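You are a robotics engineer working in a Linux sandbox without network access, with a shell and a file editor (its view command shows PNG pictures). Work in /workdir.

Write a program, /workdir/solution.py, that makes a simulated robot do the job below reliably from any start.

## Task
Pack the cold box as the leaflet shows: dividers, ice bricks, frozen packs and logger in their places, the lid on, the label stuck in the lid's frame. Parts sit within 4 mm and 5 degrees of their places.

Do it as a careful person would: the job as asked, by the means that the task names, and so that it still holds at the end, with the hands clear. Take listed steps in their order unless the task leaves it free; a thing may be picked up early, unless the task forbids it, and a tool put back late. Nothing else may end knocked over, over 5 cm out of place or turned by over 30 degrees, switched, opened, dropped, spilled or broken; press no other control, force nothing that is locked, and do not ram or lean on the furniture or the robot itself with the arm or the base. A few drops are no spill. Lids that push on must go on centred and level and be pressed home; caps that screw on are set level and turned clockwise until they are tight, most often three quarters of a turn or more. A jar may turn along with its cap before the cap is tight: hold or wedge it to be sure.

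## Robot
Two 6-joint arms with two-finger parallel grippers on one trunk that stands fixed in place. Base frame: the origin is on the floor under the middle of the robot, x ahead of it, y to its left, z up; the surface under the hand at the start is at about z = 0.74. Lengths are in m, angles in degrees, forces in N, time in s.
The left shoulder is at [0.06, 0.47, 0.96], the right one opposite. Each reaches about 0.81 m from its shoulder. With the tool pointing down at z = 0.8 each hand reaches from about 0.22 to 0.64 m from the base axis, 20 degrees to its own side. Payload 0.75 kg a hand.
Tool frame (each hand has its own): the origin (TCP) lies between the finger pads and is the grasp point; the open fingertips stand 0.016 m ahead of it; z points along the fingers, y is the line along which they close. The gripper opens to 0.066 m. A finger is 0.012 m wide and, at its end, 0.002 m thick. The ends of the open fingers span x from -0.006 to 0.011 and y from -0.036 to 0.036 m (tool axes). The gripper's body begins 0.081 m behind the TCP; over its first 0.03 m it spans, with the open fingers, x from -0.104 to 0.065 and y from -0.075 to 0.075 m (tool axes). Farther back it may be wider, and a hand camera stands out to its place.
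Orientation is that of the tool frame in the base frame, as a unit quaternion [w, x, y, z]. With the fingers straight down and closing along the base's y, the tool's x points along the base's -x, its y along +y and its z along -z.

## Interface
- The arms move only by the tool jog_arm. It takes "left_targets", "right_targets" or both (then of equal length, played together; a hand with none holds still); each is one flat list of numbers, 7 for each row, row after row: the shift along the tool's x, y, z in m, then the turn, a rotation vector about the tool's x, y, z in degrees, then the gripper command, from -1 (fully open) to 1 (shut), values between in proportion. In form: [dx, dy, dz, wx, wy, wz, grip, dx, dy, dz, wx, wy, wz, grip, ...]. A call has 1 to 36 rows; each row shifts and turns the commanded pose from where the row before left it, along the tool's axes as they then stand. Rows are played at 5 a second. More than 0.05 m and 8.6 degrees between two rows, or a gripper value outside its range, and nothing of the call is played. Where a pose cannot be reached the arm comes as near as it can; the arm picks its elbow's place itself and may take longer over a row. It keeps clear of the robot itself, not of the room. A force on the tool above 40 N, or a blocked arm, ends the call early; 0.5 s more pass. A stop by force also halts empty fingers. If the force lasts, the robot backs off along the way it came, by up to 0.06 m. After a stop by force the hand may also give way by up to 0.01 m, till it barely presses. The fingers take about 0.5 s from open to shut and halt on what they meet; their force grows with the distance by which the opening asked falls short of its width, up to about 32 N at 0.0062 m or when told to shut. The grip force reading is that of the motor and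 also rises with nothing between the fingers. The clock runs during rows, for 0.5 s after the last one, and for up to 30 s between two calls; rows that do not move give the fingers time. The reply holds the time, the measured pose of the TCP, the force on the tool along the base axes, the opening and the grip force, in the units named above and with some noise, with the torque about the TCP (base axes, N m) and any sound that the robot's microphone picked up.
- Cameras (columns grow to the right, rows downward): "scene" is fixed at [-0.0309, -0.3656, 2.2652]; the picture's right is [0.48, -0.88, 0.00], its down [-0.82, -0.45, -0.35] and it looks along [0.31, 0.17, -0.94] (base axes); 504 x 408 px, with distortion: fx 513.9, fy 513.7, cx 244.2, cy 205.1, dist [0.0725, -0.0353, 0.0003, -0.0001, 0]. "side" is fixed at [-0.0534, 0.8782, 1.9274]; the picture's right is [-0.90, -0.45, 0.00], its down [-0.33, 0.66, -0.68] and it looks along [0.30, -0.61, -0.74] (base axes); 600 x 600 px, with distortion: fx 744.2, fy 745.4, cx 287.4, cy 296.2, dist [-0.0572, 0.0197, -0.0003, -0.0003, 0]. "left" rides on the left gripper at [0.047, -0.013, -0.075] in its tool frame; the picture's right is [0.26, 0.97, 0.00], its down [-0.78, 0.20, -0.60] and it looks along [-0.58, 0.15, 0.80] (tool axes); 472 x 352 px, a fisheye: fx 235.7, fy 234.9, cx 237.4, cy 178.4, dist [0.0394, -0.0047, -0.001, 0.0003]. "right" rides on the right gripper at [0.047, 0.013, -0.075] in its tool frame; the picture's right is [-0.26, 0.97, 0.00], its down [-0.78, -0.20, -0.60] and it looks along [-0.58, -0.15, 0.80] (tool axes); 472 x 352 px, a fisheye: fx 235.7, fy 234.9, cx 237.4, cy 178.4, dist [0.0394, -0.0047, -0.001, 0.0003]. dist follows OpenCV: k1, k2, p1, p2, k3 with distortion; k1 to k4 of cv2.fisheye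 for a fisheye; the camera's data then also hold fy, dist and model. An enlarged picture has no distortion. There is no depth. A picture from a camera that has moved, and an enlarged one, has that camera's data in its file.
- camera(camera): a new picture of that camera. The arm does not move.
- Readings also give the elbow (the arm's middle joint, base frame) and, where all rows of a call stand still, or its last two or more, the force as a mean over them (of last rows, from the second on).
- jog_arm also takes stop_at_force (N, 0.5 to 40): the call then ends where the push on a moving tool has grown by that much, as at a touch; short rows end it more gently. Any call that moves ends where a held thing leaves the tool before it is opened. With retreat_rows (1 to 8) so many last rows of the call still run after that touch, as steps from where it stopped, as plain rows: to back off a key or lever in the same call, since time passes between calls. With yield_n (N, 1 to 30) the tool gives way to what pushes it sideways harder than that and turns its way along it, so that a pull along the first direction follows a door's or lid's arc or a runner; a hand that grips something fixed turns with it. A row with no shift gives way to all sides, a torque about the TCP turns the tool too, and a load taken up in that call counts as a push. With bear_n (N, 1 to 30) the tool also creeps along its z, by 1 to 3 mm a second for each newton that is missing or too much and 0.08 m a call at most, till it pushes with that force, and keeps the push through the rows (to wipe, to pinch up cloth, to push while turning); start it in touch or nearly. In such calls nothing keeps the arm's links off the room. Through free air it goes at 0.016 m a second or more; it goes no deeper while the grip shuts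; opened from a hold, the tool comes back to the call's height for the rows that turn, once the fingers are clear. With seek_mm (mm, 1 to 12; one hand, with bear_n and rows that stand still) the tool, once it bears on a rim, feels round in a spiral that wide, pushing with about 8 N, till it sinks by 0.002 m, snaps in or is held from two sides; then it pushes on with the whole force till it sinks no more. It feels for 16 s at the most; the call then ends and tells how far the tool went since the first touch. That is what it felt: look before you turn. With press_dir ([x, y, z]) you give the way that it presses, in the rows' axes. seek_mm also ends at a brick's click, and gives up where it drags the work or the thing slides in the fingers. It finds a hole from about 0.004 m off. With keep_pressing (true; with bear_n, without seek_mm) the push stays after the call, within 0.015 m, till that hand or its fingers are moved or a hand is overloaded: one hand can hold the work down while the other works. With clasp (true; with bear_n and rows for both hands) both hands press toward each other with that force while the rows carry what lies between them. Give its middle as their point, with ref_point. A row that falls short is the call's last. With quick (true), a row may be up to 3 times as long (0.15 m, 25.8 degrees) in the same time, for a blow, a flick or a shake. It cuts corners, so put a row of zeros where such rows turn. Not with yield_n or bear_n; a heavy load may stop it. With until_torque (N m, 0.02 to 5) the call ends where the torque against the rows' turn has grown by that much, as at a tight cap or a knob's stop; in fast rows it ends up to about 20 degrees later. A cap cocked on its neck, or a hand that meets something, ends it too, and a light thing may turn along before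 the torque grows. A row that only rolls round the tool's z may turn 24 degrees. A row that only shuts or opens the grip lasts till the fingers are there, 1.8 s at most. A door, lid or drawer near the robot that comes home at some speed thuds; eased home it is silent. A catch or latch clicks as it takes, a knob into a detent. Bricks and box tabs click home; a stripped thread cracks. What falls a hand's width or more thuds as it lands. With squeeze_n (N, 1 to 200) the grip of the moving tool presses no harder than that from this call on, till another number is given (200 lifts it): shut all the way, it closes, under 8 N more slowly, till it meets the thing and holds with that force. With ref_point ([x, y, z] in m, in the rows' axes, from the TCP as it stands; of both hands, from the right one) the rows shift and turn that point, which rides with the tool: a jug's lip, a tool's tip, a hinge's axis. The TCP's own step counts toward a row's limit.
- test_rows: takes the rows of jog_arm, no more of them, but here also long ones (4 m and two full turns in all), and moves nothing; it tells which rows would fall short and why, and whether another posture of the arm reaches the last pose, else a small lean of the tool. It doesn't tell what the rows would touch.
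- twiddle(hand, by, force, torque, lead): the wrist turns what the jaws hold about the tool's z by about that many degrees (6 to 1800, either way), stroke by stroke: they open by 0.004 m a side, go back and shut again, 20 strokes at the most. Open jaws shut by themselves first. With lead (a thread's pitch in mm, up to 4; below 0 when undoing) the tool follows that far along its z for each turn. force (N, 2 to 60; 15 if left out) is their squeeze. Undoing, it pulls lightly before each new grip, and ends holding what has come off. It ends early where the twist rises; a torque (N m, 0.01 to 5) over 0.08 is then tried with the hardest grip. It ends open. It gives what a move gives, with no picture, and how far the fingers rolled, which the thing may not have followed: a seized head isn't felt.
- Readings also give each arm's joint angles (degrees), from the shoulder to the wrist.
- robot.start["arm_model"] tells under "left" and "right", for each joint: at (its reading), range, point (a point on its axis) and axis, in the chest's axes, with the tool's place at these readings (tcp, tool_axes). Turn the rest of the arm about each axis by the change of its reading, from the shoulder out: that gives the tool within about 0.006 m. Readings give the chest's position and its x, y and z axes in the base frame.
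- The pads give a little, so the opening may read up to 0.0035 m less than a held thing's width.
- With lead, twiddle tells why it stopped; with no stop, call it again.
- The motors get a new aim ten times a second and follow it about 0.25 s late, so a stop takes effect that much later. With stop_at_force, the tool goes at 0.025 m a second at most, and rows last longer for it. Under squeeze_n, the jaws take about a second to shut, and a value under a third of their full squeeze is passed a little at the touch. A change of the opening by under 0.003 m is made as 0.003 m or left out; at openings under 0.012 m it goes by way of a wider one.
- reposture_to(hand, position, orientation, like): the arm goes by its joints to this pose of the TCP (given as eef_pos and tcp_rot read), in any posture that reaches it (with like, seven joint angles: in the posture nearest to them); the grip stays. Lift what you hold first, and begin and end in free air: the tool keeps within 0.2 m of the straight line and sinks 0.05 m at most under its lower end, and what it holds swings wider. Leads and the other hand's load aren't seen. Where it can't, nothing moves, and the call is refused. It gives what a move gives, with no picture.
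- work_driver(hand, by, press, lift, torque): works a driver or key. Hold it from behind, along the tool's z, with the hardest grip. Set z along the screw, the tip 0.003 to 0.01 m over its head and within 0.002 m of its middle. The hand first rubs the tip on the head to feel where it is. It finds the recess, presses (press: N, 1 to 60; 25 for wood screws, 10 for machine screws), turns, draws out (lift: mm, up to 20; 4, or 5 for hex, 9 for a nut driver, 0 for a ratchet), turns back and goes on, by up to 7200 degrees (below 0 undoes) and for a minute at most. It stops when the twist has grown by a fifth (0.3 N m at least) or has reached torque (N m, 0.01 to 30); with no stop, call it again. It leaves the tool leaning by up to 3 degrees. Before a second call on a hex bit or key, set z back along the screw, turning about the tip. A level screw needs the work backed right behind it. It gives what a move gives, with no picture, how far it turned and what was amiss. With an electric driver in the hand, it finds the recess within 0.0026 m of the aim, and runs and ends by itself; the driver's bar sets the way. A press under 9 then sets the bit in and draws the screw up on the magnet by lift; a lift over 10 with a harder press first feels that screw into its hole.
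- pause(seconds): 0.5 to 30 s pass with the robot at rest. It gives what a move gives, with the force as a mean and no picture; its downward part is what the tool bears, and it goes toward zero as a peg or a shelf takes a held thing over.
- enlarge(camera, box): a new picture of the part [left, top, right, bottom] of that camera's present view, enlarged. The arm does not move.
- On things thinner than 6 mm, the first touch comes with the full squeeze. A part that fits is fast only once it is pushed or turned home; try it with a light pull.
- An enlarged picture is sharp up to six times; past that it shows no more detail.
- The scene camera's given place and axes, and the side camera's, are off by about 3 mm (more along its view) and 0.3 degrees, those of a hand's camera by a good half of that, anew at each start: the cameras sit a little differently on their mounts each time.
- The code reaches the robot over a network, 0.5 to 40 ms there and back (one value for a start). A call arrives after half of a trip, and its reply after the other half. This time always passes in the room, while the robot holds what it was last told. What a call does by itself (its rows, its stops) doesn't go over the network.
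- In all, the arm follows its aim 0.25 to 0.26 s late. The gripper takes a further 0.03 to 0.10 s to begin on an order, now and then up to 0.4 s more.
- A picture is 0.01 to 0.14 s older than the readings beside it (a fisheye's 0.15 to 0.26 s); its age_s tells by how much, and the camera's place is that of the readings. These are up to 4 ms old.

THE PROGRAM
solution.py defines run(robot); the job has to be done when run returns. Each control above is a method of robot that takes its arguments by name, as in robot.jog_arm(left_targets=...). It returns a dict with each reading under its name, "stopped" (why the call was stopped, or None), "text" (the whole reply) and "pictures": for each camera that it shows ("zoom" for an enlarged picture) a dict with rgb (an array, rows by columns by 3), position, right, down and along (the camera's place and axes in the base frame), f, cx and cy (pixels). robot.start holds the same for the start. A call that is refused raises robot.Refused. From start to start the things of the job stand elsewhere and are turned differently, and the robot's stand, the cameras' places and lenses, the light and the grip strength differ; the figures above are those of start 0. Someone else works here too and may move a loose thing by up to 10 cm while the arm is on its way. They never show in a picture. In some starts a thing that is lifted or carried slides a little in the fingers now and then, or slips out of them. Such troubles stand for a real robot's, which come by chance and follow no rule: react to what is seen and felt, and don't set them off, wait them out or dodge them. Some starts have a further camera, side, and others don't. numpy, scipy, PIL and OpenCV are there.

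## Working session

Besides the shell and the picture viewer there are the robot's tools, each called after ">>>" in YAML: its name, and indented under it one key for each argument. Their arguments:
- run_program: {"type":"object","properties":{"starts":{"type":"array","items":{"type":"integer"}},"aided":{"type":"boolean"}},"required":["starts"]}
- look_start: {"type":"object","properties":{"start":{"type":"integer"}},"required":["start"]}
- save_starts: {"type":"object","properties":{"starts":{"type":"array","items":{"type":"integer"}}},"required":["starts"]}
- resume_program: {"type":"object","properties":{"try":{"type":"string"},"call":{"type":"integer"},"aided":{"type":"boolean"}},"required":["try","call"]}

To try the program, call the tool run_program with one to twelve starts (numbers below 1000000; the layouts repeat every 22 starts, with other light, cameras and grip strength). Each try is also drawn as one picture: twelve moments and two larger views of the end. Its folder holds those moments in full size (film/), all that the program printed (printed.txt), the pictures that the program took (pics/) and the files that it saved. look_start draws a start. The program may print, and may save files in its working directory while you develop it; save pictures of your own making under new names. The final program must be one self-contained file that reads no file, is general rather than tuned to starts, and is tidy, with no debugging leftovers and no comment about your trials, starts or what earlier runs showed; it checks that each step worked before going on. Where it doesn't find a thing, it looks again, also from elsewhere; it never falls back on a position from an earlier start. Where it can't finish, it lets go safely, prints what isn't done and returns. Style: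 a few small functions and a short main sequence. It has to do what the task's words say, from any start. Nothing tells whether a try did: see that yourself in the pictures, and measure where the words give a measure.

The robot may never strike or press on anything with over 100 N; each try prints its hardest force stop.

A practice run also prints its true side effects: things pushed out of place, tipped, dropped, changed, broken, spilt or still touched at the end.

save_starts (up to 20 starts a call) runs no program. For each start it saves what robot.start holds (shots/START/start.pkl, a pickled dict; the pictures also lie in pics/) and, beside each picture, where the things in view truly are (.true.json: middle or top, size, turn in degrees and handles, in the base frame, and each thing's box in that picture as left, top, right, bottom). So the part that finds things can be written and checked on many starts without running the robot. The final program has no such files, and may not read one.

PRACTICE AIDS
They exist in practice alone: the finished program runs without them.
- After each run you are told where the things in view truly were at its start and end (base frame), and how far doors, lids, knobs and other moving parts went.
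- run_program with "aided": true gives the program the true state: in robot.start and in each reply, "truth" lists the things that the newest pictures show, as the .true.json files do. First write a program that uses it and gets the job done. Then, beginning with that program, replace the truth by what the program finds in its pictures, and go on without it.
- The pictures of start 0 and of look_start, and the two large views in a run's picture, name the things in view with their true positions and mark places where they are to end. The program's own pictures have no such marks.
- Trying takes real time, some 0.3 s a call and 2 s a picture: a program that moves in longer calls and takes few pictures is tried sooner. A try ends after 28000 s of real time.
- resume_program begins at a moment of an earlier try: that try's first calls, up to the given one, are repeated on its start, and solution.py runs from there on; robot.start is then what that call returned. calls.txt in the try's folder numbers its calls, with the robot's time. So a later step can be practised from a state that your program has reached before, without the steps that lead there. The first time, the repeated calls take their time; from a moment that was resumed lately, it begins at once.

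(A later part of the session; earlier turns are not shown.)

```bash
cd /workdir && ls && wc -l src/*.py && cat src/a_geom.py src/b_vision.py
```

```text
V.pkl
W.pkl
__pycache__
ba.py
base0.py
cam.py
collect1.py
dev.py
devtail.py
exp1.py
exps
lg.sh
mk.sh
mos.py
pics
pk.py
pk2.py
pk3.py
runs
shots
solution.py
src
start0
t1.py
t2.py
t3.py
t4.py
t5.py
t6.py
t7.py
v
   48 src/a_geom.py
  158 src/b_vision.py
  179 src/c_things.py
  202 src/d_arm.py
   39 src/e_scene.py
  184 src/f_job.py
  810 total
from collections import namedtuple
from itertools import product

import cv2
import numpy as np
from scipy.linalg import block_diag
from scipy.spatial import ConvexHull
from scipy.spatial.transform import Rotation

MM, DEG = 0.001, np.pi / 180


# ---------------------------------------------------------------- poses

def pose(x=0.0, y=0.0, z=0.0, rx=0.0, ry=0.0, rz=0.0):
    """The 4 x 4 pose of a shift and a rotation vector."""
    out = np.eye(4)
    out[:3, :3] = cv2.Rodrigues(np.array([rx, ry, rz], float))[0]
    out[:3, 3] = x, y, z
    return out


def six(T):
    """The shift and the rotation vector of a pose."""
    return np.r_[T[:3, 3], Rotation.from_matrix(T[:3, :3]).as_rotvec()]


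def apply(T, points):
    return np.asarray(points, float) @ T[:3, :3].T + T[:3, 3]


def nudged(T, step):
    """T shifted along, and turned in its place about, the base's axes."""
    out = pose(0, 0, 0, *step[3:]) @ T
    out[:3, 3] = T[:3, 3] + step[:3]
    return out


def gap(T, goal):
    """The step that nudges T to the goal."""
    return np.r_[goal[:3, 3] - T[:3, 3], six(goal @ inv(T))[3:]]


def heading(T):
    return np.arctan2(-T[0, 1], T[1, 1])


inv, norm = np.linalg.inv, np.linalg.norm


# ---------------------------------------------------------------- pictures and edge fitting

class View:
    """A picture with its lens and the pose of its camera."""

    def __init__(self, picture):
        self.data = picture
        self.pose = np.eye(4)
        self.pose[:3] = np.column_stack([picture[k] for k in ("right", "down", "along", "position")])
        self.pose = pose(*six(self.pose))
        self.size = np.array(picture["rgb"].shape[1::-1])
        self.log = np.log(cv2.GaussianBlur(picture["rgb"].astype(np.float32), (0, 0), 0.6) + 10)
        if picture.get("model") == "fisheye":
            rows, columns = np.indices(self.log.shape[:2])
            self.log[np.hypot(columns - picture["cx"], rows - picture["cy"]) > 1.09 * picture["f"]] = np.nan

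    def pixels(self, points):
        """Where points that are given in the camera's frame show in the picture."""
        c, (x, y, z) = self.data, np.moveaxis(points, -1, 0)
        if c.get("model") == "fisheye":
            radius = np.hypot(x, y) + 1e-12
            angle = np.arctan2(radius, z)
            scale = angle * np.polyval([*c["dist"][::-1], 1], np.minimum(angle, 1.5) ** 2) / radius
        else:
            scale = 1 / np.maximum(z, 1e-6)
            if c.get("model") == "radial":
                scale = scale * np.polyval([c["dist"][1], c["dist"][0], 1], (x * x + y * y) * scale ** 2)
        return np.stack([c["f"] * x * scale + c["cx"], c.get("fy", c["f"]) * y * scale + c["cy"]], -1)

    def project(self, points):
        return self.pixels(apply(inv(self.pose), points))


def sample(image, pixels):
    """The image at a grid of pixel positions; not a number outside it."""
    grid = np.clip(pixels, -9, 9999).astype(np.float32)
    return cv2.remap(image, grid[..., 0], grid[..., 1], cv2.INTER_LINEAR, borderValue=(np.nan,) * 3)


def edge_hits(view, pixels, normals, contrast, reach):
    """The four clearest edges across each model point: their offsets in pixels and strengths from 0 to 1."""
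    offsets = np.arange(-reach - 2, reach + 3)
    line = pixels[:, None] + offsets[:, None] * normals[:, None]
    along = normals[:, None, ::-1] * [1.5, -1.5]
    profile = np.mean([sample(view.log, line + k * along) for k in (-1, 0, 1)], 0)
    slope = profile[:, 2:] - profile[:, :-2]
    signed = np.einsum("nmc,nc->nm", slope, contrast[:, :3])
    rise = np.nan_to_num(np.maximum(signed, 0) + contrast[:, 3:] * norm(slope, axis=2))
    before, at, after = rise[:, :-2], rise[:, 1:-1], rise[:, 2:]
    strength = np.where((at > before) & (at >= after), at ** 2 / (at ** 2 + 0.06 ** 2), 0)
    offset = offsets[2:-2] + np.clip((after - before) / np.maximum(4 * at - 2 * before - 2 * after, 1e-6), -0.5, 0.5)
    best = np.argsort(-strength, 1)[:, :4]
    return np.take_along_axis(offset, best, 1), np.take_along_axis(strength, best, 1)


def settle(slopes, offset, strength, weight, here, tries, fine):
    """The change of the unknowns (in units of their spread) that best lays the model points on edges."""
    count = len(here)
    starts = np.random.default_rng(0).normal(size=(tries, count)) * 1.3 - here
    starts[0] = 0

    def pull(steps, width):
        miss = offset - (steps @ slopes.T)[..., None]
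        return miss, strength * np.exp(-0.5 * (miss / width) ** 2)

    def merit(steps, width):
        return pull(steps, width)[1].max(2) @ weight - 0.5 * ((here + steps) ** 2).sum(1)

    width = max(fine, 0.4 * np.median(norm(slopes, axis=1))) if tries > 1 else 1.5 * fine
    steps = starts[np.argsort(-merit(starts, width))[:40]]
    for width in np.geomspace(width, fine, 14):
        miss, near = pull(steps, width)
        trust = weight / (near.sum(2) + 0.3) / fine ** 2
        normal = (slopes.T * (trust * near.sum(2))[:, None]) @ slopes + np.eye(count)
        push = (trust * (near * miss).sum(2)) @ slopes - here - steps
        steps = steps + np.linalg.solve(normal, push[..., None])[..., 0]
    best = np.argmax(merit(steps, fine))
    return steps[best], inv(normal[best])


def fit(view, things, place, spread, blockers=(), tries=1500, fine=0.8):
    """Lays the edges of things on a picture.

    place(unknowns) sets the poses of the camera and the things; spread is how far each unknown may be
    off. Gives the unknowns, their covariance and, for each thing, the share of its edge points in view
    that were found and their number.
    """
    spread = np.diag(spread) if np.ndim(spread) == 1 else spread
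    here = np.zeros(len(spread))

    def shown(unknowns, aside=0):
        place(spread @ unknowns)
        points = [e[:, :3] + bool(aside) * 0.2 * MM * e[:, aside:aside + 3] for e in edges]
        return view.project(np.concatenate([apply(t.pose, p) for t, p in zip(things, points)]))

    for starts in (tries, 1, 1):
        place(spread @ here)
        edges = [t.outline(view, [*things, *blockers]) for t in things]
        owner = np.repeat(np.arange(len(things)), [len(e) for e in edges])
        if len(owner) < 8:
            return spread @ here, spread @ spread.T, [(0.0, 0)] * len(things)
        pixels = shown(here)
        tangent, inward = shown(here, 3) - pixels, shown(here, 6) - pixels
        normals = tangent[:, ::-1] * [1, -1] / (norm(tangent, axis=1)[:, None] + 1e-12)
        normals *= np.where((normals * inward).sum(1) < 0, -1, 1)[:, None]
        moves = np.array([shown(here + 0.01 * unit) - pixels for unit in np.eye(len(here))])
        slopes = (moves * normals).sum(2).T / 0.01
        reach = int(np.clip(3 * np.percentile(norm(slopes, axis=1), 80), 5, 60)) if starts > 1 else int(5 * fine)
        offset, strength = edge_hits(view, pixels, normals, np.concatenate(edges)[:, 9:13], reach)
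        weight = 0.5 * np.minimum(1, 4 * norm(tangent, axis=1)) * np.array([t.weight for t in things])[owner]
        step, covariance = settle(slopes, offset, strength, weight, here, starts, fine)
        here = here + step
    place(spread @ here)
    found = ((abs(offset - (slopes @ step)[:, None]) < 1.8 * fine) & (strength > 0.3)).any(1)
    view.marks = getattr(view, "marks", []) + [(shown(here), found)]  # DEV
    hits = np.bincount(owner, found, len(things))
    return spread @ here, spread @ covariance @ spread.T, [(h / max(len(e), 1), h) for h, e in zip(hits, edges)]


def search(view, things, arrange, middle, span, turns, cell=2 * MM):
    """The pose near the middle at which the things, set by arrange(pose), best match the picture."""
    reach, margin = round(span / cell), round(0.24 / cell)
    ticks = np.arange(-2 * (reach + margin), 2 * (reach + margin) + 1) * cell / 2
    plane = np.stack([*np.meshgrid(ticks, ticks), np.zeros((len(ticks),) * 2)], -1) + middle
    flat = cv2.GaussianBlur(sample(view.log, view.project(plane)), (0, 0), 1.0)
    slope = np.nan_to_num([cv2.Sobel(flat, -1, 1 - k, k) / 2 for k in (0, 1)])
    eye, maps, best = view.pose[:3, 3], {}, (-1, None)

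    def cells(points):
        return (eye + (points - eye) * ((middle[2] - eye[2]) / (points[:, 2:] - eye[2])) - middle)[:, :2] / cell

    def strength(sector, *contrast):
        across = slope[0] * np.float32(np.cos(sector * np.pi / 12)) + slope[1] * np.float32(np.sin(sector * np.pi / 12))
        square = (across ** 2).sum(2)
        rise = np.maximum(across @ np.float32(contrast[:3]), 0) + np.float32(contrast[3]) * np.sqrt(square)
        rise *= (square / ((slope ** 2).sum((0, 3)) + 1e-9)) ** 3
        return cv2.GaussianBlur(cv2.dilate(rise ** 2 / (rise ** 2 + 0.1 ** 2), None), (0, 0), 1.0)[::2, ::2].copy()

    for turn in turns:
        arrange(pose(*middle, rz=turn))
        score, count = np.zeros((2 * reach + 1,) * 2, np.float32), 0
        for thing in things:
            edges = thing.outline(view, things)
            at, ahead, inside = (cells(apply(thing.pose, edges[:, :3] + k * MM)) for k in (0, edges[:, 3:6], edges[:, 6:9]))
            normals = (ahead - at)[:, ::-1] * [1, -1]
            normals *= np.where((normals * (inside - at)).sum(1) < 0, -1, 1)[:, None]
            for (i, j), normal, edge in zip(np.clip(at.round().astype(int) + margin, 0, 2 * margin), normals, edges):
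                key = (round(np.arctan2(normal[1], normal[0]) * 12 / np.pi) % 24, *edge[9:13])
                if key not in maps:
                    maps[key] = strength(*key)
                score += maps[key][j:j + 2 * reach + 1, i:i + 2 * reach + 1]
            count += len(edges)
        _, top, _, (i, j) = cv2.minMaxLoc(score / max(count, 1))
        if top > best[0]:
            best = top, pose(*(middle + np.array([i - reach, j - reach, 0]) * cell), rz=turn)
    return best[1]
```

```bash
cd /workdir && cat src/c_things.py src/e_scene.py
```

```text
# ---------------------------------------------------------------- the things and their edges

TABLE, RIM, FLOOR = 0.740, 0.905, 0.763
GROOVES = np.array([109, 71, 33, 3, -35, -73]) * MM
POCKET = -0.1187

# How the inner side of an edge differs from the outer: in log red, green and blue, and in any way.
BRIGHT, DARK, ANY = (0.33, 0.33, 0.33, 0), (-0.33, -0.33, -0.33, 0), (0, 0, 0, 0.5)
WARM, BLUE, MEAT = (1, 0, -1, 0), (-0.7, 0, 0.7, 0), (0.6, -0.8, -0.2, 0)


def line(a, b, inward, contrast, faces=(0,) * 6, radius=0.0, pitch=4 * MM):
    """Points along an edge: place, tangent, inward direction, contrast, normals of the faces beside it, radius."""
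    a, b = np.array(a, float), np.array(b, float)
    count = max(1, round(norm(b - a) / pitch))
    rest = np.r_[(b - a) / norm(b - a), inward, contrast, faces, radius]
    return [np.r_[a + (b - a) * (i + 0.5) / count, rest] for i in range(count)]


def rectangle(half_x, half_y, z, contrast, x=0.0, y=0.0):
    out = []
    for s in (-1, 1):
        out += line((x + s * half_x, y - half_y, z), (x + s * half_x, y + half_y, z), (-s, 0, 0), contrast)
        out += line((x - half_x, y + s * half_y, z), (x + half_x, y + s * half_y, z), (0, -s, 0), contrast)
    return out


def trace(points, contrast):
    """The edges of an outline, given in mm, that runs anticlockwise in the (x, z) plane."""
    points = np.array(points) * MM
    return [e for a, b in zip(points, points[1:]) for e in line(a, b, np.cross(b - a, (0, 1, 0)) / norm(b - a), contrast)]


def prism(profile, half, contrast, radius=0.0, y=0.0):
    """The edges and the corners of an anticlockwise (x, z) profile drawn out along y, grown by the radius."""
    edges, across = [], np.array([0, 1.0, 0])
    ring = np.array([(x, y, z) for x, z in profile])
    normals = np.cross(across, np.roll(ring, -1, 0) - ring)
    normals /= norm(normals, axis=1)[:, None]
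    for a, b, normal, before in zip(ring, np.roll(ring, -1, 0), normals, np.roll(normals, 1, 0)):
        edges += line(a - half * across, a + half * across, -normal - before, contrast, (*normal, *before), radius)
        for side in (across, -across):
            edges += line(a + half * side, b + half * side, -normal - side, contrast, (*normal, *side), radius)
    grown = radius * np.r_[np.eye(3), -np.eye(3)]
    return edges, [a + s * half * across + g for a in ring for s in (-1, 1) for g in grown]


def block(half_x, half_y, top, bottom, contrast, radius, y=0.0):
    x, high, low = half_x - radius, top - radius, bottom + radius
    return prism([(-x, low), (x, low), (x, high), (-x, high)], half_y - radius, contrast, radius, y)


def corners(a, b):
    return list(product(*zip(a, b)))


class Thing:
    """Something with a pose, edges to find it by and convex solids that hide what lies behind it.

    Its frame lies in the middle of its top, with z up.
    """

    def __init__(self, name, edges, solids, clear=False):
        self.name, self.pose, self.clear, self.weight = name, np.eye(4), clear, 0.6 if clear else 1.0
        self.edges = np.array(edges).reshape(-1, 20)
        self.solids = [np.unique(ConvexHull(s).equations.round(6), axis=0) + [0, 0, 0, 0.2 * MM] for s in solids]

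    def distance(self, points):
        """Roughly how near the points come to the thing."""
        local = apply(inv(self.pose), points)
        return min([(local @ planes[:, :3].T + planes[:, 3]).max(1).min() for planes in self.solids], default=1)

    def hides(self, eye, points):
        start = apply(inv(self.pose), eye)
        rays = apply(inv(self.pose), points) - start
        out = np.zeros(len(points), bool)
        for planes in self.solids:
            speed = rays @ planes[:, :3].T + 1e-12
            cuts = -(planes[:, :3] @ start + planes[:, 3]) / speed
            enters, leaves = np.where(speed < 0, cuts, 0).max(1), np.where(speed > 0, cuts, 1).min(1)
            out |= enters < leaves
        return out

    def outline(self, view, blockers):
        """The edge points that the view shows; an edge between two faces counts where it is a silhouette."""
        eye = view.pose[:3, 3]
        rays = apply(inv(self.pose), eye) - self.edges[:, :3]
        lift = self.edges[:, 19]
        keep = ((rays * self.edges[:, 13:16]).sum(1) - lift) * ((rays * self.edges[:, 16:19]).sum(1) - lift) <= 0
        if self.clear and norm(rays[0]) < 0.6:
            keep &= self.edges[:, 12] == 0
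        edges, rays = self.edges[keep], rays[keep]
        tangent, radius = edges[:, 3:6], edges[:, 19:]
        rays -= tangent * (rays * tangent).sum(1)[:, None]
        far = norm(rays, axis=1)[:, None] + 1e-9
        aside = np.cross(rays, tangent) / far
        aside *= -np.sign((aside * edges[:, 6:9]).sum(1))[:, None]
        edges[:, :3] += radius * (aside * np.sqrt(np.maximum(1 - (radius / far) ** 2, 0)) + rays * radius / far ** 2)
        points = apply(self.pose, edges[:, :3])
        if not len(points):
            return edges
        seen = np.isfinite(sample(view.log, view.project(points)[:, None])[:, 0, 0])
        for thing in blockers:
            if thing is not self or not self.clear:
                seen[seen] = ~thing.hides(eye, points[seen])
        return edges[seen]


def make_box():
    floor, shelf = FLOOR - RIM, -0.063
    edges = rectangle(0.100, 0.159, 0, ANY) + rectangle(0.0805, 0.1395, 0, DARK) + rectangle(0.078, 0.137, -0.004, DARK)
    edges += rectangle(0.0243, 0.0103, shelf, DARK, y=POCKET)
    solids = [corners((-0.1, -0.159, TABLE - RIM), (0.1, 0.159, floor)), corners((-0.1, -0.137, floor), (0.1, -0.101, shelf))]
    wall = [(0, floor), (0, -0.004), (0.0025, 0), (0.022, 0), (0.022, floor)]
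    for s in (-1, 1):
        solids.append([(s * (0.078 + out), y, z) for out, z in wall for y in (-0.159, 0.159)])
        solids.append([(x, s * (0.137 + out), z) for out, z in wall for x in (-0.1, 0.1)])
        for y in GROOVES:
            edges += line((s * 0.0835, y - 0.004, 0), (s * 0.0835, y + 0.004, 0), (-s, 0, 0), DARK)
            for t in (-1, 1):
                edges += line((s * 0.0805, y + t * 0.0047, 0), (s * 0.0835, y + t * 0.0047, 0), (0, -t, 0), DARK)
                edges += line((s * 0.078, y + t * 0.0023, -0.01), (s * 0.078, y + t * 0.0023, floor + 0.01), (0, -t, 0), DARK, pitch=0.01)
    return Thing("box", edges, solids)


def make_divider():
    x, cut, low = 0.0825, 0.005, -0.110
    profile = [(cut - x, low), (x - cut, low), (x, low + cut), (x, -cut), (x - cut, 0), (cut - x, 0), (-x, -cut), (-x, low + cut)]
    edges, solid = prism(profile, 0.002, WARM)
    return Thing("divider", edges + rectangle(x - cut, 0.002, 0, BRIGHT), [solid])


def make_brick():
    edges, solid = block(0.075, 0.011, 0, -0.122, BLUE, 0.006)
    return Thing("brick", edges, [solid])


def make_pack():
    """A clear bag, known by its seams, the sausage in it and the sticker that some bags bear."""
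    seams = [(75, 12, -126), (75, 12, 2), (56, 6, -1), (36, 14, -9), (-60, 13, -7), (-75, 3, -3), (-75, 4, -126)]
    sausage = [(-54, 0, -36), (-60, -1, -47), (-51, -2, -58), (-57, -2, -75), (-53, 0, -89), (-60, -2, -100),
               (-47, -1, -110), (-15, 1, -114), (21, 0, -109), (38, 1, -97), (38, 2, -51), (30, 1, -40),
               (38, 0, -26), (30, 4, -16), (-12, 5, -8), (-47, 5, -14), (-61, 3, -25), (-54, 0, -36)]
    sticker = [(-26, -8, -103), (1, -14, -62), (2, -12, -42), (38, -10, -40), (38, 0, -5), (-8, -3, -3),
               (-70, 2, -6), (-71, 1, -110)]
    edges = trace(seams, ANY) + trace(sausage, MEAT) + trace(sticker, BRIGHT)
    solid = [*np.array(seams) * MM, *corners((-0.058, -0.014, -0.015), (0.036, 0.014, -0.115))]
    return Thing("pack", edges, [solid], clear=True)


def make_logger():
    edges, solid = block(0.023, 0.009, 0, -0.085, WARM, 0.003)
    return Thing("logger", edges, [solid])


def make_lid():
    edges, plate = block(0.100, 0.159, 0, -0.018, ANY, 0.003)
    edges += rectangle(0.062, 0.043, 0, DARK) + rectangle(0.0605, 0.0415, 0, BRIGHT)
    handles = [block(0.05, 0.011, 0.022, -0.004, ANY, 0.003, y) for y in (-0.085, 0.085)]
    return Thing("lid", edges + handles[0][0] + handles[1][0], [plate, handles[0][1], handles[1][1]])


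def make_label():
    x, y, band = 0.057, 0.038, 0.0342
    edges = line((-x, -y, 0), (-x, y, 0), (1, 0, 0), BRIGHT) + rectangle((x - band) / 2, y, 0, BLUE, x=(x + band) / 2)
    for s in (-1, 1):
        edges += line((-x, s * y, 0), (band, s * y, 0), (0, -s, 0), BRIGHT)
    return Thing("label", edges, [])


def make_finger(side):
    """A finger in the tool's frame as it stands when shut."""
    front, back, outer, low_back, low_outer = np.array([(8.5, 0, 16), (-1.2, 0, 16), (8.5, 2.1, 16), (-9.8, 2.3, -8), (13.1, 11.9, -6.5)]) * [MM, side * MM, MM]
    edges = line(front, back, (0, 0, -1), DARK, pitch=1.5 * MM) + line(back, low_back, (1, 0, 0), DARK, pitch=2 * MM)
    edges += line(outer, low_outer, (0, -side, 0), DARK, pitch=2 * MM)
    root = corners((-0.025, side * 0.005, -0.036), (0.026, side * 0.029, -0.07))
    return Thing("finger", edges, [[front, back, outer, *root]])


# ---------------------------------------------------------------- the table as the scene camera shows it

# For each kind: its model, their number, their spacing, the height of their tops and the side of the table.
KINDS = {
    "box": (make_box, 1, 0, RIM, 0),
    "lid": (make_lid, 1, 0, TABLE + 0.028, 0),
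    "divider": (make_divider, 6, 0.040, TABLE + 0.114, -1),
    "brick": (make_brick, 3, 0.058, TABLE + 0.126, 1),
    "pack": (make_pack, 4, 0.064, TABLE + 0.132, 1),
    "logger": (make_logger, 1, 0, TABLE + 0.085, -1),
    "label": (make_label, 1, 0, TABLE + 0.075, -1),
}


def close_up(robot, middle, half, camera="scene"):
    wide = View(robot.start["pictures"][camera])
    at, reach = wide.project(middle), half / norm(middle - wide.pose[:3, 3]) * wide.data["f"] * wide.size / wide.size[1]
    box = np.r_[np.maximum(at - reach, 0), np.minimum(at + reach, wide.size)]
    return View(seen(robot.enlarge(camera=camera, box=[int(v) for v in box]))["pictures"]["zoom"])


def survey(robot, row, others):
    """Finds a row of like things; tells whether it did."""
    _, _, spacing, top, side = KINDS[row[0].name]

    def arrange(T):
        for i, thing in enumerate(row):
            thing.pose = T @ pose(y=spacing * (i - (len(row) - 1) / 2))

    middle = np.array([0.52, 0.32 * side, top])
    turns = np.arange(-45, 46, 3) if side else np.arange(-15, 16, 1.5)
    rough = search(close_up(robot, middle, 0.29), row, arrange, middle, 0.21, turns * DEG, 3 * MM)
    size = np.hypot(abs(row[0].edges[:, 0]).max(), abs(row[0].edges[:, 1]).max() + spacing * (len(row) - 1) / 2)
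    view = close_up(robot, rough[:3, 3] - (0, 0, 0.03), max(size + 0.015, 0.09))
    scores = fit(view, row, lambda u: arrange(rough @ pose(u[0], u[1], rz=u[2])), [3 * MM, 3 * MM, 2 * DEG], others, 300, 1.0)[2]
    log("survey", row[0].name, np.round(six(row[0].pose) / U, 1), np.array(scores)[:, 0]); note(view, None, row, row[0].name)  # DEV
    return min(scores)[0] > 0.4
```

```bash
cd /workdir && cat src/d_arm.py src/f_job.py
```

```text
# ---------------------------------------------------------------- the arms

OPEN, STRETCH = 0.066, 0.603
STIFFNESS = np.array([45, 250, 220, 75, 37, 10])


def tool(x, y, z, pitch, yaw=0.0):
    """The tool's pose with its fingers down, leant forward by pitch and turned by yaw."""
    return pose(x, y, z, rz=yaw) @ pose(ry=np.pi - pitch)


def tips(x, y, z, pitch, yaw=0.0, roll=0.0):
    """The like for the fingertips' place."""
    return tool(x, y, z, pitch, yaw) @ pose(rz=roll) @ pose(x=-0.0036, z=-0.016)


class Arm:
    """One arm. It learns from its camera how far the true pose lies from the reading, and leads each
    joint by its friction."""

    def __init__(self, robot, side):
        self.robot, self.side, self.sign = robot, side, 1 if side == "left" else -1
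        self.shoulder = np.add(robot.start["chest position"], robot.start["arm_model"][side]["point"][1])
        self.held = None
        self.read(robot.start)
        self.aim, self.asked = self.felt, OPEN
        self.mount = inv(self.felt) @ View(robot.start["pictures"][side]).pose
        self.fingers = [make_finger(1), make_finger(-1)]
        self.error = np.zeros(22)
        self.doubt = np.diag(np.r_[[2 * DEG] * 6, [1.5 * DEG] * 4, [5 * MM] * 3, [0.4 * DEG] * 3, [3 * MM] * 3, [1 * DEG] * 3] ** 2)
        self.local = np.zeros(6)
        self.hold, self.load = None, 0.0

    def read(self, reply):
        self.reply = reply
        w, *xyz = reply[self.side + "_tcp_rot"]
        self.felt = pose(*reply[self.side + "_eef_pos"], *Rotation.from_quat([*xyz, w]).as_rotvec())
        self.opening, self.force = reply[self.side + "_opening"], np.array(reply[self.side + "_contact_force"])

    def stretch(self, T):
        return norm(apply(T, (0, 0, -0.2)) - self.shoulder)

    def hull(self, opening):
        """Points on the outside of the hand and its cameras, in the tool's frame."""
        half, side = opening / 2 / MM, -13 * self.sign
        runs = [[(x, side + y, z) for x, z in ((38, -82), (56, -68), (68, -86), (50, -99))] for y in (-12, 0, 12)]
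        for s in (-1, 1):
            runs += [[(x, s * (half + y), z) for x, y, z in run] for run in (
                [(27, 30, -75), (27, 32, -50), (17, 21, -28), (8.5, 2, 16), (31, 4, -45)],
                [(-15, 30, -75), (-22, 32, -50), (-1, 2, 16)])]
            runs += [[(25, 0, -83), (20, s * 60, -81), (-15, s * 60, -81), (-15, s * 60, -100), (-105, s * 22, -100)],
                     [(20, s * 60, -100), (27, s * 25, -120), (27, s * 25, -210)]]
        ends = [(a, b) for run in runs for a, b in zip(np.multiply(run, MM), np.multiply(run[1:], MM))]
        return np.concatenate([np.linspace(a, b, 2 + int(norm(b - a) / 0.005)) for a, b in ends])

    def jacobian(self, T):
        """How each joint moves the tool at this pose."""
        wrist, span = apply(T, (0, 0, -0.2)), self.stretch(T)
        out = (wrist - self.shoulder) / span
        hinge = np.cross((0, 0, 1), out) / norm(out[:2])
        along = (0.306 ** 2 - 0.3 ** 2 + span ** 2) / (2 * span)
        elbow = self.shoulder + along * out + np.sqrt(max(0.306 ** 2 - along ** 2, 1e-4)) * np.cross(out, hinge)
        forearm = (wrist - elbow) / norm(wrist - elbow)
        bend = np.cross(forearm, T[:3, 2])
        axes = np.array([(0, 0, 1), hinge, hinge, forearm, bend / (norm(bend) + 1e-9), T[:3, 2]])
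        origins = np.array([self.shoulder, self.shoulder, elbow, wrist, wrist, wrist])
        return np.c_[np.cross(axes, T[:3, 3] - origins), axes].T

    def error_terms(self, T):
        """How the tool is moved by joint offsets, sag, a misplaced base and a misplaced hand."""
        joints = self.jacobian(T)
        base = np.eye(6)
        base[:3, 3:] = np.cross(np.eye(3), T[:3, 3] - (0.4, 0, 0.9)).T
        return np.c_[joints, (joints * joints[2] / 0.3)[:, 1:5], base, np.kron(np.eye(2), T[:3, :3])]

    def offset(self, T):
        return self.error_terms(T) @ self.error + self.local

    @property
    def pose(self):
        return nudged(self.felt, self.offset(self.felt))

    def reading_for(self, goal):
        guess = goal
        for _ in range(3):
            guess = nudged(goal, -self.offset(guess))
        return guess

    def joint_gap(self, T, goal):
        joints, scale = self.jacobian(T), np.array([1, 1, 1, 0.04, 0.04, 0.04])
        return np.linalg.solve(joints.T * scale @ joints + 1e-5 * np.eye(6), joints.T * scale @ gap(T, goal))

    def dead_band(self, T):
        """How far each joint's aim has to lead before the joint follows."""
        lever = norm((apply(T, (0, 0, -0.2)) - self.shoulder)[:2])
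        return np.array([0.2, 1.45 * lever, 0.46, 0.15, 0.15, 0.25]) * DEG

    def play(self, aims, **options):
        """Sends the aims as rows; gives the reason if the arm was stopped."""
        rows = []
        for aim in aims:
            way = gap(self.aim, aim)
            parts = 1 + int(max(norm(way[:3]) / 0.048, norm(way[3:]) / (8.3 * DEG)))
            for _ in range(parts):
                before, self.aim = self.aim, nudged(self.aim, way / parts)
                step = six(inv(before) @ self.aim)
                rows.append([*step[:3], *step[3:] / DEG, 1 - 2 * self.asked / OPEN])
        for first in range(0, len(rows), 36):
            self.read(self.robot.jog_arm(**{self.side + "_targets": np.ravel(rows[first:first + 36]).tolist()}, **options))
            if self.reply["stopped"]:
                log("STOP", self.side, self.reply["stopped"], gap(self.felt, self.aim) / U)  # DEV
                self.aim = self.felt
                return self.reply["stopped"]

    def move(self, *goals, speed=0.15, wobble=0.0, free=True, **options):
        """Goes in straight lines through the true poses given, circling by the wobble; gives the reason if it was stopped."""
        path = [self.felt]
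        for goal in goals:
            start = path[-1]
            step = gap(start, self.reading_for(goal))
            count = int(np.ceil(1.3 * max(norm(step[:3]) / (0.2 * speed), norm(step[3:]) / (6.5 * DEG))))
            for share in np.linspace(0, 1, count + 1)[1:]:
                T = nudged(start, step * (share - 0.3 * np.sin(2 * np.pi * share) / (2 * np.pi) * (not wobble)))
                arm = apply(T, (0, 0, -0.2)) - self.shoulder
                T[:2, 3] -= arm[:2] * max(0, 1 - np.sqrt(STRETCH ** 2 - arm[2] ** 2) / norm(arm[:2]))
                path.append(T)
        aims = []
        for before, T in zip(path, path[1:]):
            way = self.joint_gap(before, T)
            joints = self.jacobian(T)
            lead = self.dead_band(T) * np.tanh(8 * way / (norm(way) + 1e-9)) + self.load * joints[2] / STIFFNESS
            if wobble:
                left = len(path) - 2 - len(aims)
                swing = np.array([1.8, 3.3]) * wobble * min(1, left / 6) + self.dead_band(T)[[0, 4]]
                lead[[0, 4]] = 1.25 * swing * np.sin(left * np.pi / 3 + np.array([0, np.pi / 2])) + (self.load * joints[2] / STIFFNESS)[[0, 4]]
            aims.append(nudged(T, joints @ lead))
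        stopped = self.play(aims + aims[-1:], **options)
        if free and not stopped:
            miss = gap(path[-1], self.felt)
            self.aim = nudged(self.aim, miss * min(0.2 + norm(miss[:3]) / 0.02, 1))
        JL.append((self.side, self.load, self.joint_gap(self.felt, self.aim), free, way, self.jacobian(self.felt)[2], self.joint_gap(path[-1], self.felt), len(path), speed, gap(path[-1], self.felt), self.felt))  # DEV
        log(" mv", self.side[0], self.reply["t"], np.round(self.pose[:3, 3], 3), "miss", np.round(gap(goals[-1], self.pose) / U, 1), "F", self.force, self.opening)  # DEV
        return stopped

    def grip(self, opening, rows=4, **options):
        self.asked = opening
        self.play([self.aim] * rows, **options)
        log(" grip", self.side[0], self.opening, self.reply[self.side + "_grasp_force"])  # DEV

    def picture(self, box=None):
        if box is None:
            view = View(seen(self.robot.camera(camera=self.side))["pictures"][self.side])
        else:
            view = View(self.robot.enlarge(camera=self.side, box=[int(v) for v in box])["pictures"]["zoom"])
        return view

    def place(self, view=None):
        """Puts what rides on the hand where the hand is."""
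        hand = self.pose
        for finger, side in zip(self.fingers, (1, -1)):
            finger.pose = hand @ pose(y=side * self.opening / 2)
        if self.held:
            self.held.pose = hand @ self.hold
        if view:
            view.pose = hand @ self.mount

    def find_mount(self, view):
        """Finds from the fingertips how the camera sits on the hand."""
        given = self.mount

        def place(step):
            self.mount = nudged(given, step)
            self.place(view)

        return fit(view, self.fingers, place, [2.5 * MM] * 3 + [0.15 * DEG] * 3)

    def locate(self, view, things, loose=None, slack=np.zeros(6), blockers=()):
        """Finds the hand's true pose among the things, and that of one loose thing; gives the fit's scores."""
        terms = self.error_terms(self.felt)
        noise = np.diag(np.r_[[1.2 * MM] * 3, [0.3 * DEG] * 3] ** 2)
        prior = terms @ self.doubt @ terms.T + noise
        was = self.hold if loose is self.held else loose and loose.pose

        def place(step):
            self.local = step[:6]
            if loose and loose is self.held:
                self.hold = was @ pose(*step[6:])
            elif loose:
                loose.pose = was @ pose(*step[6:])
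            self.place(view)

        spread = block_diag(np.linalg.cholesky(prior), np.diag(slack))
        step, covariance, scores = fit(view, things, place, spread, [*self.fingers, *blockers])
        gain = self.doubt @ terms.T @ inv(prior)
        self.error = self.error + gain @ step[:6]
        self.doubt = self.doubt - gain @ (prior - covariance[:6, :6]) @ gain.T
        self.local = step[:6] - terms @ gain @ step[:6]
        log("  loc", self.side[0], np.round(step[:6] / U, 1), "sd", np.round(np.sqrt(np.diag(covariance))[:6] / U, 1), "off", np.round(self.offset(self.felt) / U, 1), loose and np.round(step[6:] / U, 1), " ".join(f"{t.name[:2]}{s:.2f}/{h:.0f}" for t, (s, h) in zip(things, scores) if h > 8))  # DEV
        note(view, self, things)  # DEV
        return dict(zip(things, scores))


# ---------------------------------------------------------------- the work

# For each part: its height, its thickness where it is gripped, its weight, how far below its top the
# fingertips take it, its sideways play in its place and the levels below the rim where its foot may catch.
Part = namedtuple("Part", "height thickness weight bite play lips")
PARTS = {
    "divider": Part(0.110, 0.004, 0.2, 0.018, 0.0003, [0]),
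    "brick": Part(0.122, 0.022, 3.7, 0.021, 0.0035, [0, -0.032]),
    "pack": Part(0.128, 0.026, 2.0, 0.026, 0.003, [0, -0.032]),
    "logger": Part(0.085, 0.018, 0.5, 0.015, 0.002, [-0.060]),
    "lid": Part(0.028, 0.022, 0.5, -0.006, 0.0003, [0]),
}
ON_TABLE, IN_GRIP, ACROSS_GRIP = np.array([(2, 2, 1, 0.7, 0.3, 1), (5, 0.3, 5, 0.1, 5, 0.1), (1, 0.7, 1, 0.5, 0.7, 0.7)]) * np.repeat([MM, DEG], 3)


class Unfinished(Exception):
    pass


class Bench:
    """The two arms and what they know of the things."""

    def __init__(self, robot):
        self.robot = robot
        self.left, self.right = Arm(robot, "left"), Arm(robot, "right")
        self.waiting = {name: [make() for _ in range(count)] for name, (make, count, *_) in KINDS.items()}
        self.things = sum(self.waiting.values(), [])
        self.box = self.waiting["box"][0]

    def other(self, arm):
        return self.left if arm is self.right else self.right

    def look(self, arm, loose=None, slack=np.zeros(6), view=None):
        """Finds the hand and a loose thing in the hand's picture; gives the share of that thing's edges found."""
        scores = arm.locate(view or arm.picture(), self.things, loose, slack)
        holder = self.other(arm)
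        if loose and loose is holder.held:
            holder.hold = inv(holder.pose) @ loose.pose
        if loose: tru(loose, self.box)  # DEV
        return scores[loose or self.box][0]

    def room(self, points, without):
        return min(points[:, 2].min() - TABLE, *(t.distance(points) for t in self.things if t is not without))


def raised(T, height):
    return pose(z=max(height - T[2, 3], 0)) @ T


def park(arm):
    """Takes the arm out of the scene camera's way."""
    arm.move(raised(arm.pose, 1.0), tool(0.15, 0.17 * arm.sign, 1.03, 40 * DEG))


def watch(bench, arm):
    """Sets the idle hand beside the box, from where it sees a held part face on."""
    post = bench.box.pose @ tool(0, 0.27 * arm.sign, 0.17, 50 * DEG, -90 * arm.sign * DEG)
    if norm(gap(arm.pose, post)) > 0.1:
        arm.asked = OPEN
        arm.move(raised(arm.pose, 1.04), post)
        bench.look(arm)


def calibrate(bench, arm):
    arm.move(bench.box.pose @ tool(-0.06, 0.06 * arm.sign, 0.07, 10 * DEG))
    view = arm.picture()
    arm.find_mount(view)
    bench.look(arm, view=view)
    watch(bench, arm)


def lowered(slot, part, level, lean=0.0):
    """The pose of a part that has its foot at that level in the slot and leans sideways."""
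    pivot = max(level, (level + part.lips[-1]) / 2)
    return slot @ pose(z=pivot, rx=lean) @ pose(z=level - pivot + part.height)


def lowest_level(bench, arm, thing, slot, grip):
    """How deep the hand can take the thing before it would touch the box or what is in it."""
    part = PARTS[thing.name]
    hull, level = apply(grip, arm.hull(part.thickness + 0.005)), FLOOR - RIM
    while level < 0 and bench.room(apply(lowered(slot, part, level), hull), thing) < 0.002:
        level += 0.003
    return level


def choose_grip(bench, arm, name, slot):
    """The waiting part and the grip on it that best suit the arm's reach and the room at both ends of the way."""
    part, things, options = PARTS[name], bench.waiting[name], []
    hull = arm.hull(part.thickness + 0.022)
    for pitch, shift in product(np.arange(0, 66, 5) * DEG, np.linspace(0, -0.7, 8) * things[0].edges[:, 0].max()):
        grip = tips(shift, 0, -part.bite, pitch)
        last = lowest_level(bench, arm, things[0], slot, grip)
        leans = {level: -arm.sign * part.play / (0.02 + max(part.lips[-1] - level, 0)) for level in (0, -0.04, -0.08, last)}
        far = max(arm.stretch(arm.reading_for(lowered(slot, part, *pair) @ grip)) for pair in leans.items())
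        cost = last - shift * (0.3 + 0.2 * part.weight) + 0.02 * abs(pitch - 25 * DEG) + np.interp(far, (0.57, 0.598, 0.7), (0, 0.02, 1))
        for thing in things:
            hand = thing.pose @ grip
            reach = np.interp(arm.stretch(arm.reading_for(hand)), (0.1, 0.24, 0.58, 0.596, 0.7), (0.2, 0, 0, 0.02, 2))
            room = min(bench.room(apply(hand @ pose(z=back), hull), thing) for back in (0, -0.03))
            options.append((cost + reach + 8 * max(0.006 - room, 0), len(options), thing, grip, (pitch / DEG, shift, last, far, arm.stretch(hand), room)))
    log("  plan", round(min(options)[0], 3), bench.things.index(min(options)[2]), np.array(min(options)[4]))  # DEV
    return min(options)[2:4]


def pick(bench, arm, thing, grip):
    """Takes the thing up if it is where it is thought to be; tells whether the hand holds it."""
    part, arm.asked = PARTS[thing.name], OPEN
    before = pose(z=0.02) @ thing.pose @ grip @ pose(z=-0.05)
    arm.move(raised(arm.pose, 1.0), raised(before, 1.0), before)
    if bench.look(arm, thing, ON_TABLE) < (0.1 if thing.clear else 0.5):
        return False
    arm.asked = part.thickness + 0.022
    arm.move(thing.pose @ grip @ pose(z=-0.035), speed=0.06)
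    arm.move(thing.pose @ grip, speed=0.05, free=False)
    arm.grip(0)
    if abs(arm.opening - part.thickness) > 0.002 + 0.2 * part.thickness:
        arm.grip(part.thickness + 0.022)
        return False
    arm.held, arm.load = thing, part.weight
    arm.hold = inv(grip) @ pose(*six(grip @ inv(arm.pose) @ thing.pose) * [1, 0, 1, 0, 1, 0])
    log("  in hand", six(grip @ arm.hold) / U)  # DEV
    arm.move(pose(z=0.07) @ arm.pose, speed=0.08, free=False)
    return arm.opening > part.thickness / 2


def lower(bench, arm, slot, level, **options):
    """Takes the held part's foot to that level, leaning it if the arm's reach needs that; gives how far it stays short."""
    part = PARTS[arm.held.name]
    for lean in np.arange(0, 12, 0.25) * DEG:
        goal = lowered(slot, part, level, -arm.sign * lean) @ inv(arm.hold)
        if arm.stretch(arm.reading_for(goal)) < STRETCH - 0.002:
            break
    arm.move(raised(arm.pose, goal[2, 3]), goal, **options)
    arm.place()
    log("   lower", level, "lean", lean / DEG, "foot", np.round(six(inv(slot) @ arm.held.pose @ pose(z=-part.height)) / U, 1))  # DEV
    return arm.pose[2, 3] - goal[2, 3]


def insert(bench, arm, slot):
    """Works the held part into its slot as deep as the hand can follow; tells whether it went in."""
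    thing, part, watcher = arm.held, PARTS[arm.held.name], bench.other(arm)
    lower(bench, arm, slot, 0.025)
    lower(bench, arm, slot, 0.012, speed=0.05)
    view = watcher.picture()
    bench.look(watcher, thing, IN_GRIP, view)
    bench.look(arm, thing, ACROSS_GRIP)
    bench.look(watcher, thing, IN_GRIP / 2, view)
    level, last = 0.012, lowest_level(bench, arm, thing, slot, inv(arm.hold))
    for lip in part.lips:
        lower(bench, arm, slot, lip + 0.003, speed=0.04, free=level > 0)
        level = lip - 0.018
        if lower(bench, arm, slot, level, speed=0.004 if lip == part.lips[-1] else 0.008, wobble=0.0035, free=False) > 0.006:
            return False
    bench.look(watcher, thing, IN_GRIP / 2)
    for level in np.linspace(level, last, 2 + int((level - last) / 0.03))[1:]:
        if lower(bench, arm, slot, level, speed=0.015, wobble=0.002, free=False) > 0.012:
            return False
    return True


def stow(bench, arm, name, y):
    """Puts one part of that kind into the slot that lies y from the box's middle."""
    step(name, y)  # DEV
    part, slot = PARTS[name], bench.box.pose @ pose(y=y)
    watch(bench, bench.other(arm))
    thing, grip = choose_grip(bench, arm, name, slot)
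    if not pick(bench, arm, thing, grip):
        raise Unfinished(name + " not picked")
    for dx, dy in (-1, 1), (-2.5, 2.5), (0, -1), (-3, 0), (1, 2):
        if insert(bench, arm, slot @ pose(dx * MM, dy * arm.sign * MM)):
            break
        log("RETRY")  # DEV
    else:
        raise Unfinished(name + " does not go in")
    log("  in hand", six(grip @ arm.hold) / U)  # DEV
    arm.grip(part.thickness + 0.006)
    arm.held, arm.load = None, 0
    thing.pose = lowered(slot, part, FLOOR - RIM)
    bench.waiting[name].remove(thing)
    arm.move(raised(arm.pose, 0.97))
    bench.look(arm, thing, np.array([2, 1, 6, 1, 1, 1]) * U)
```

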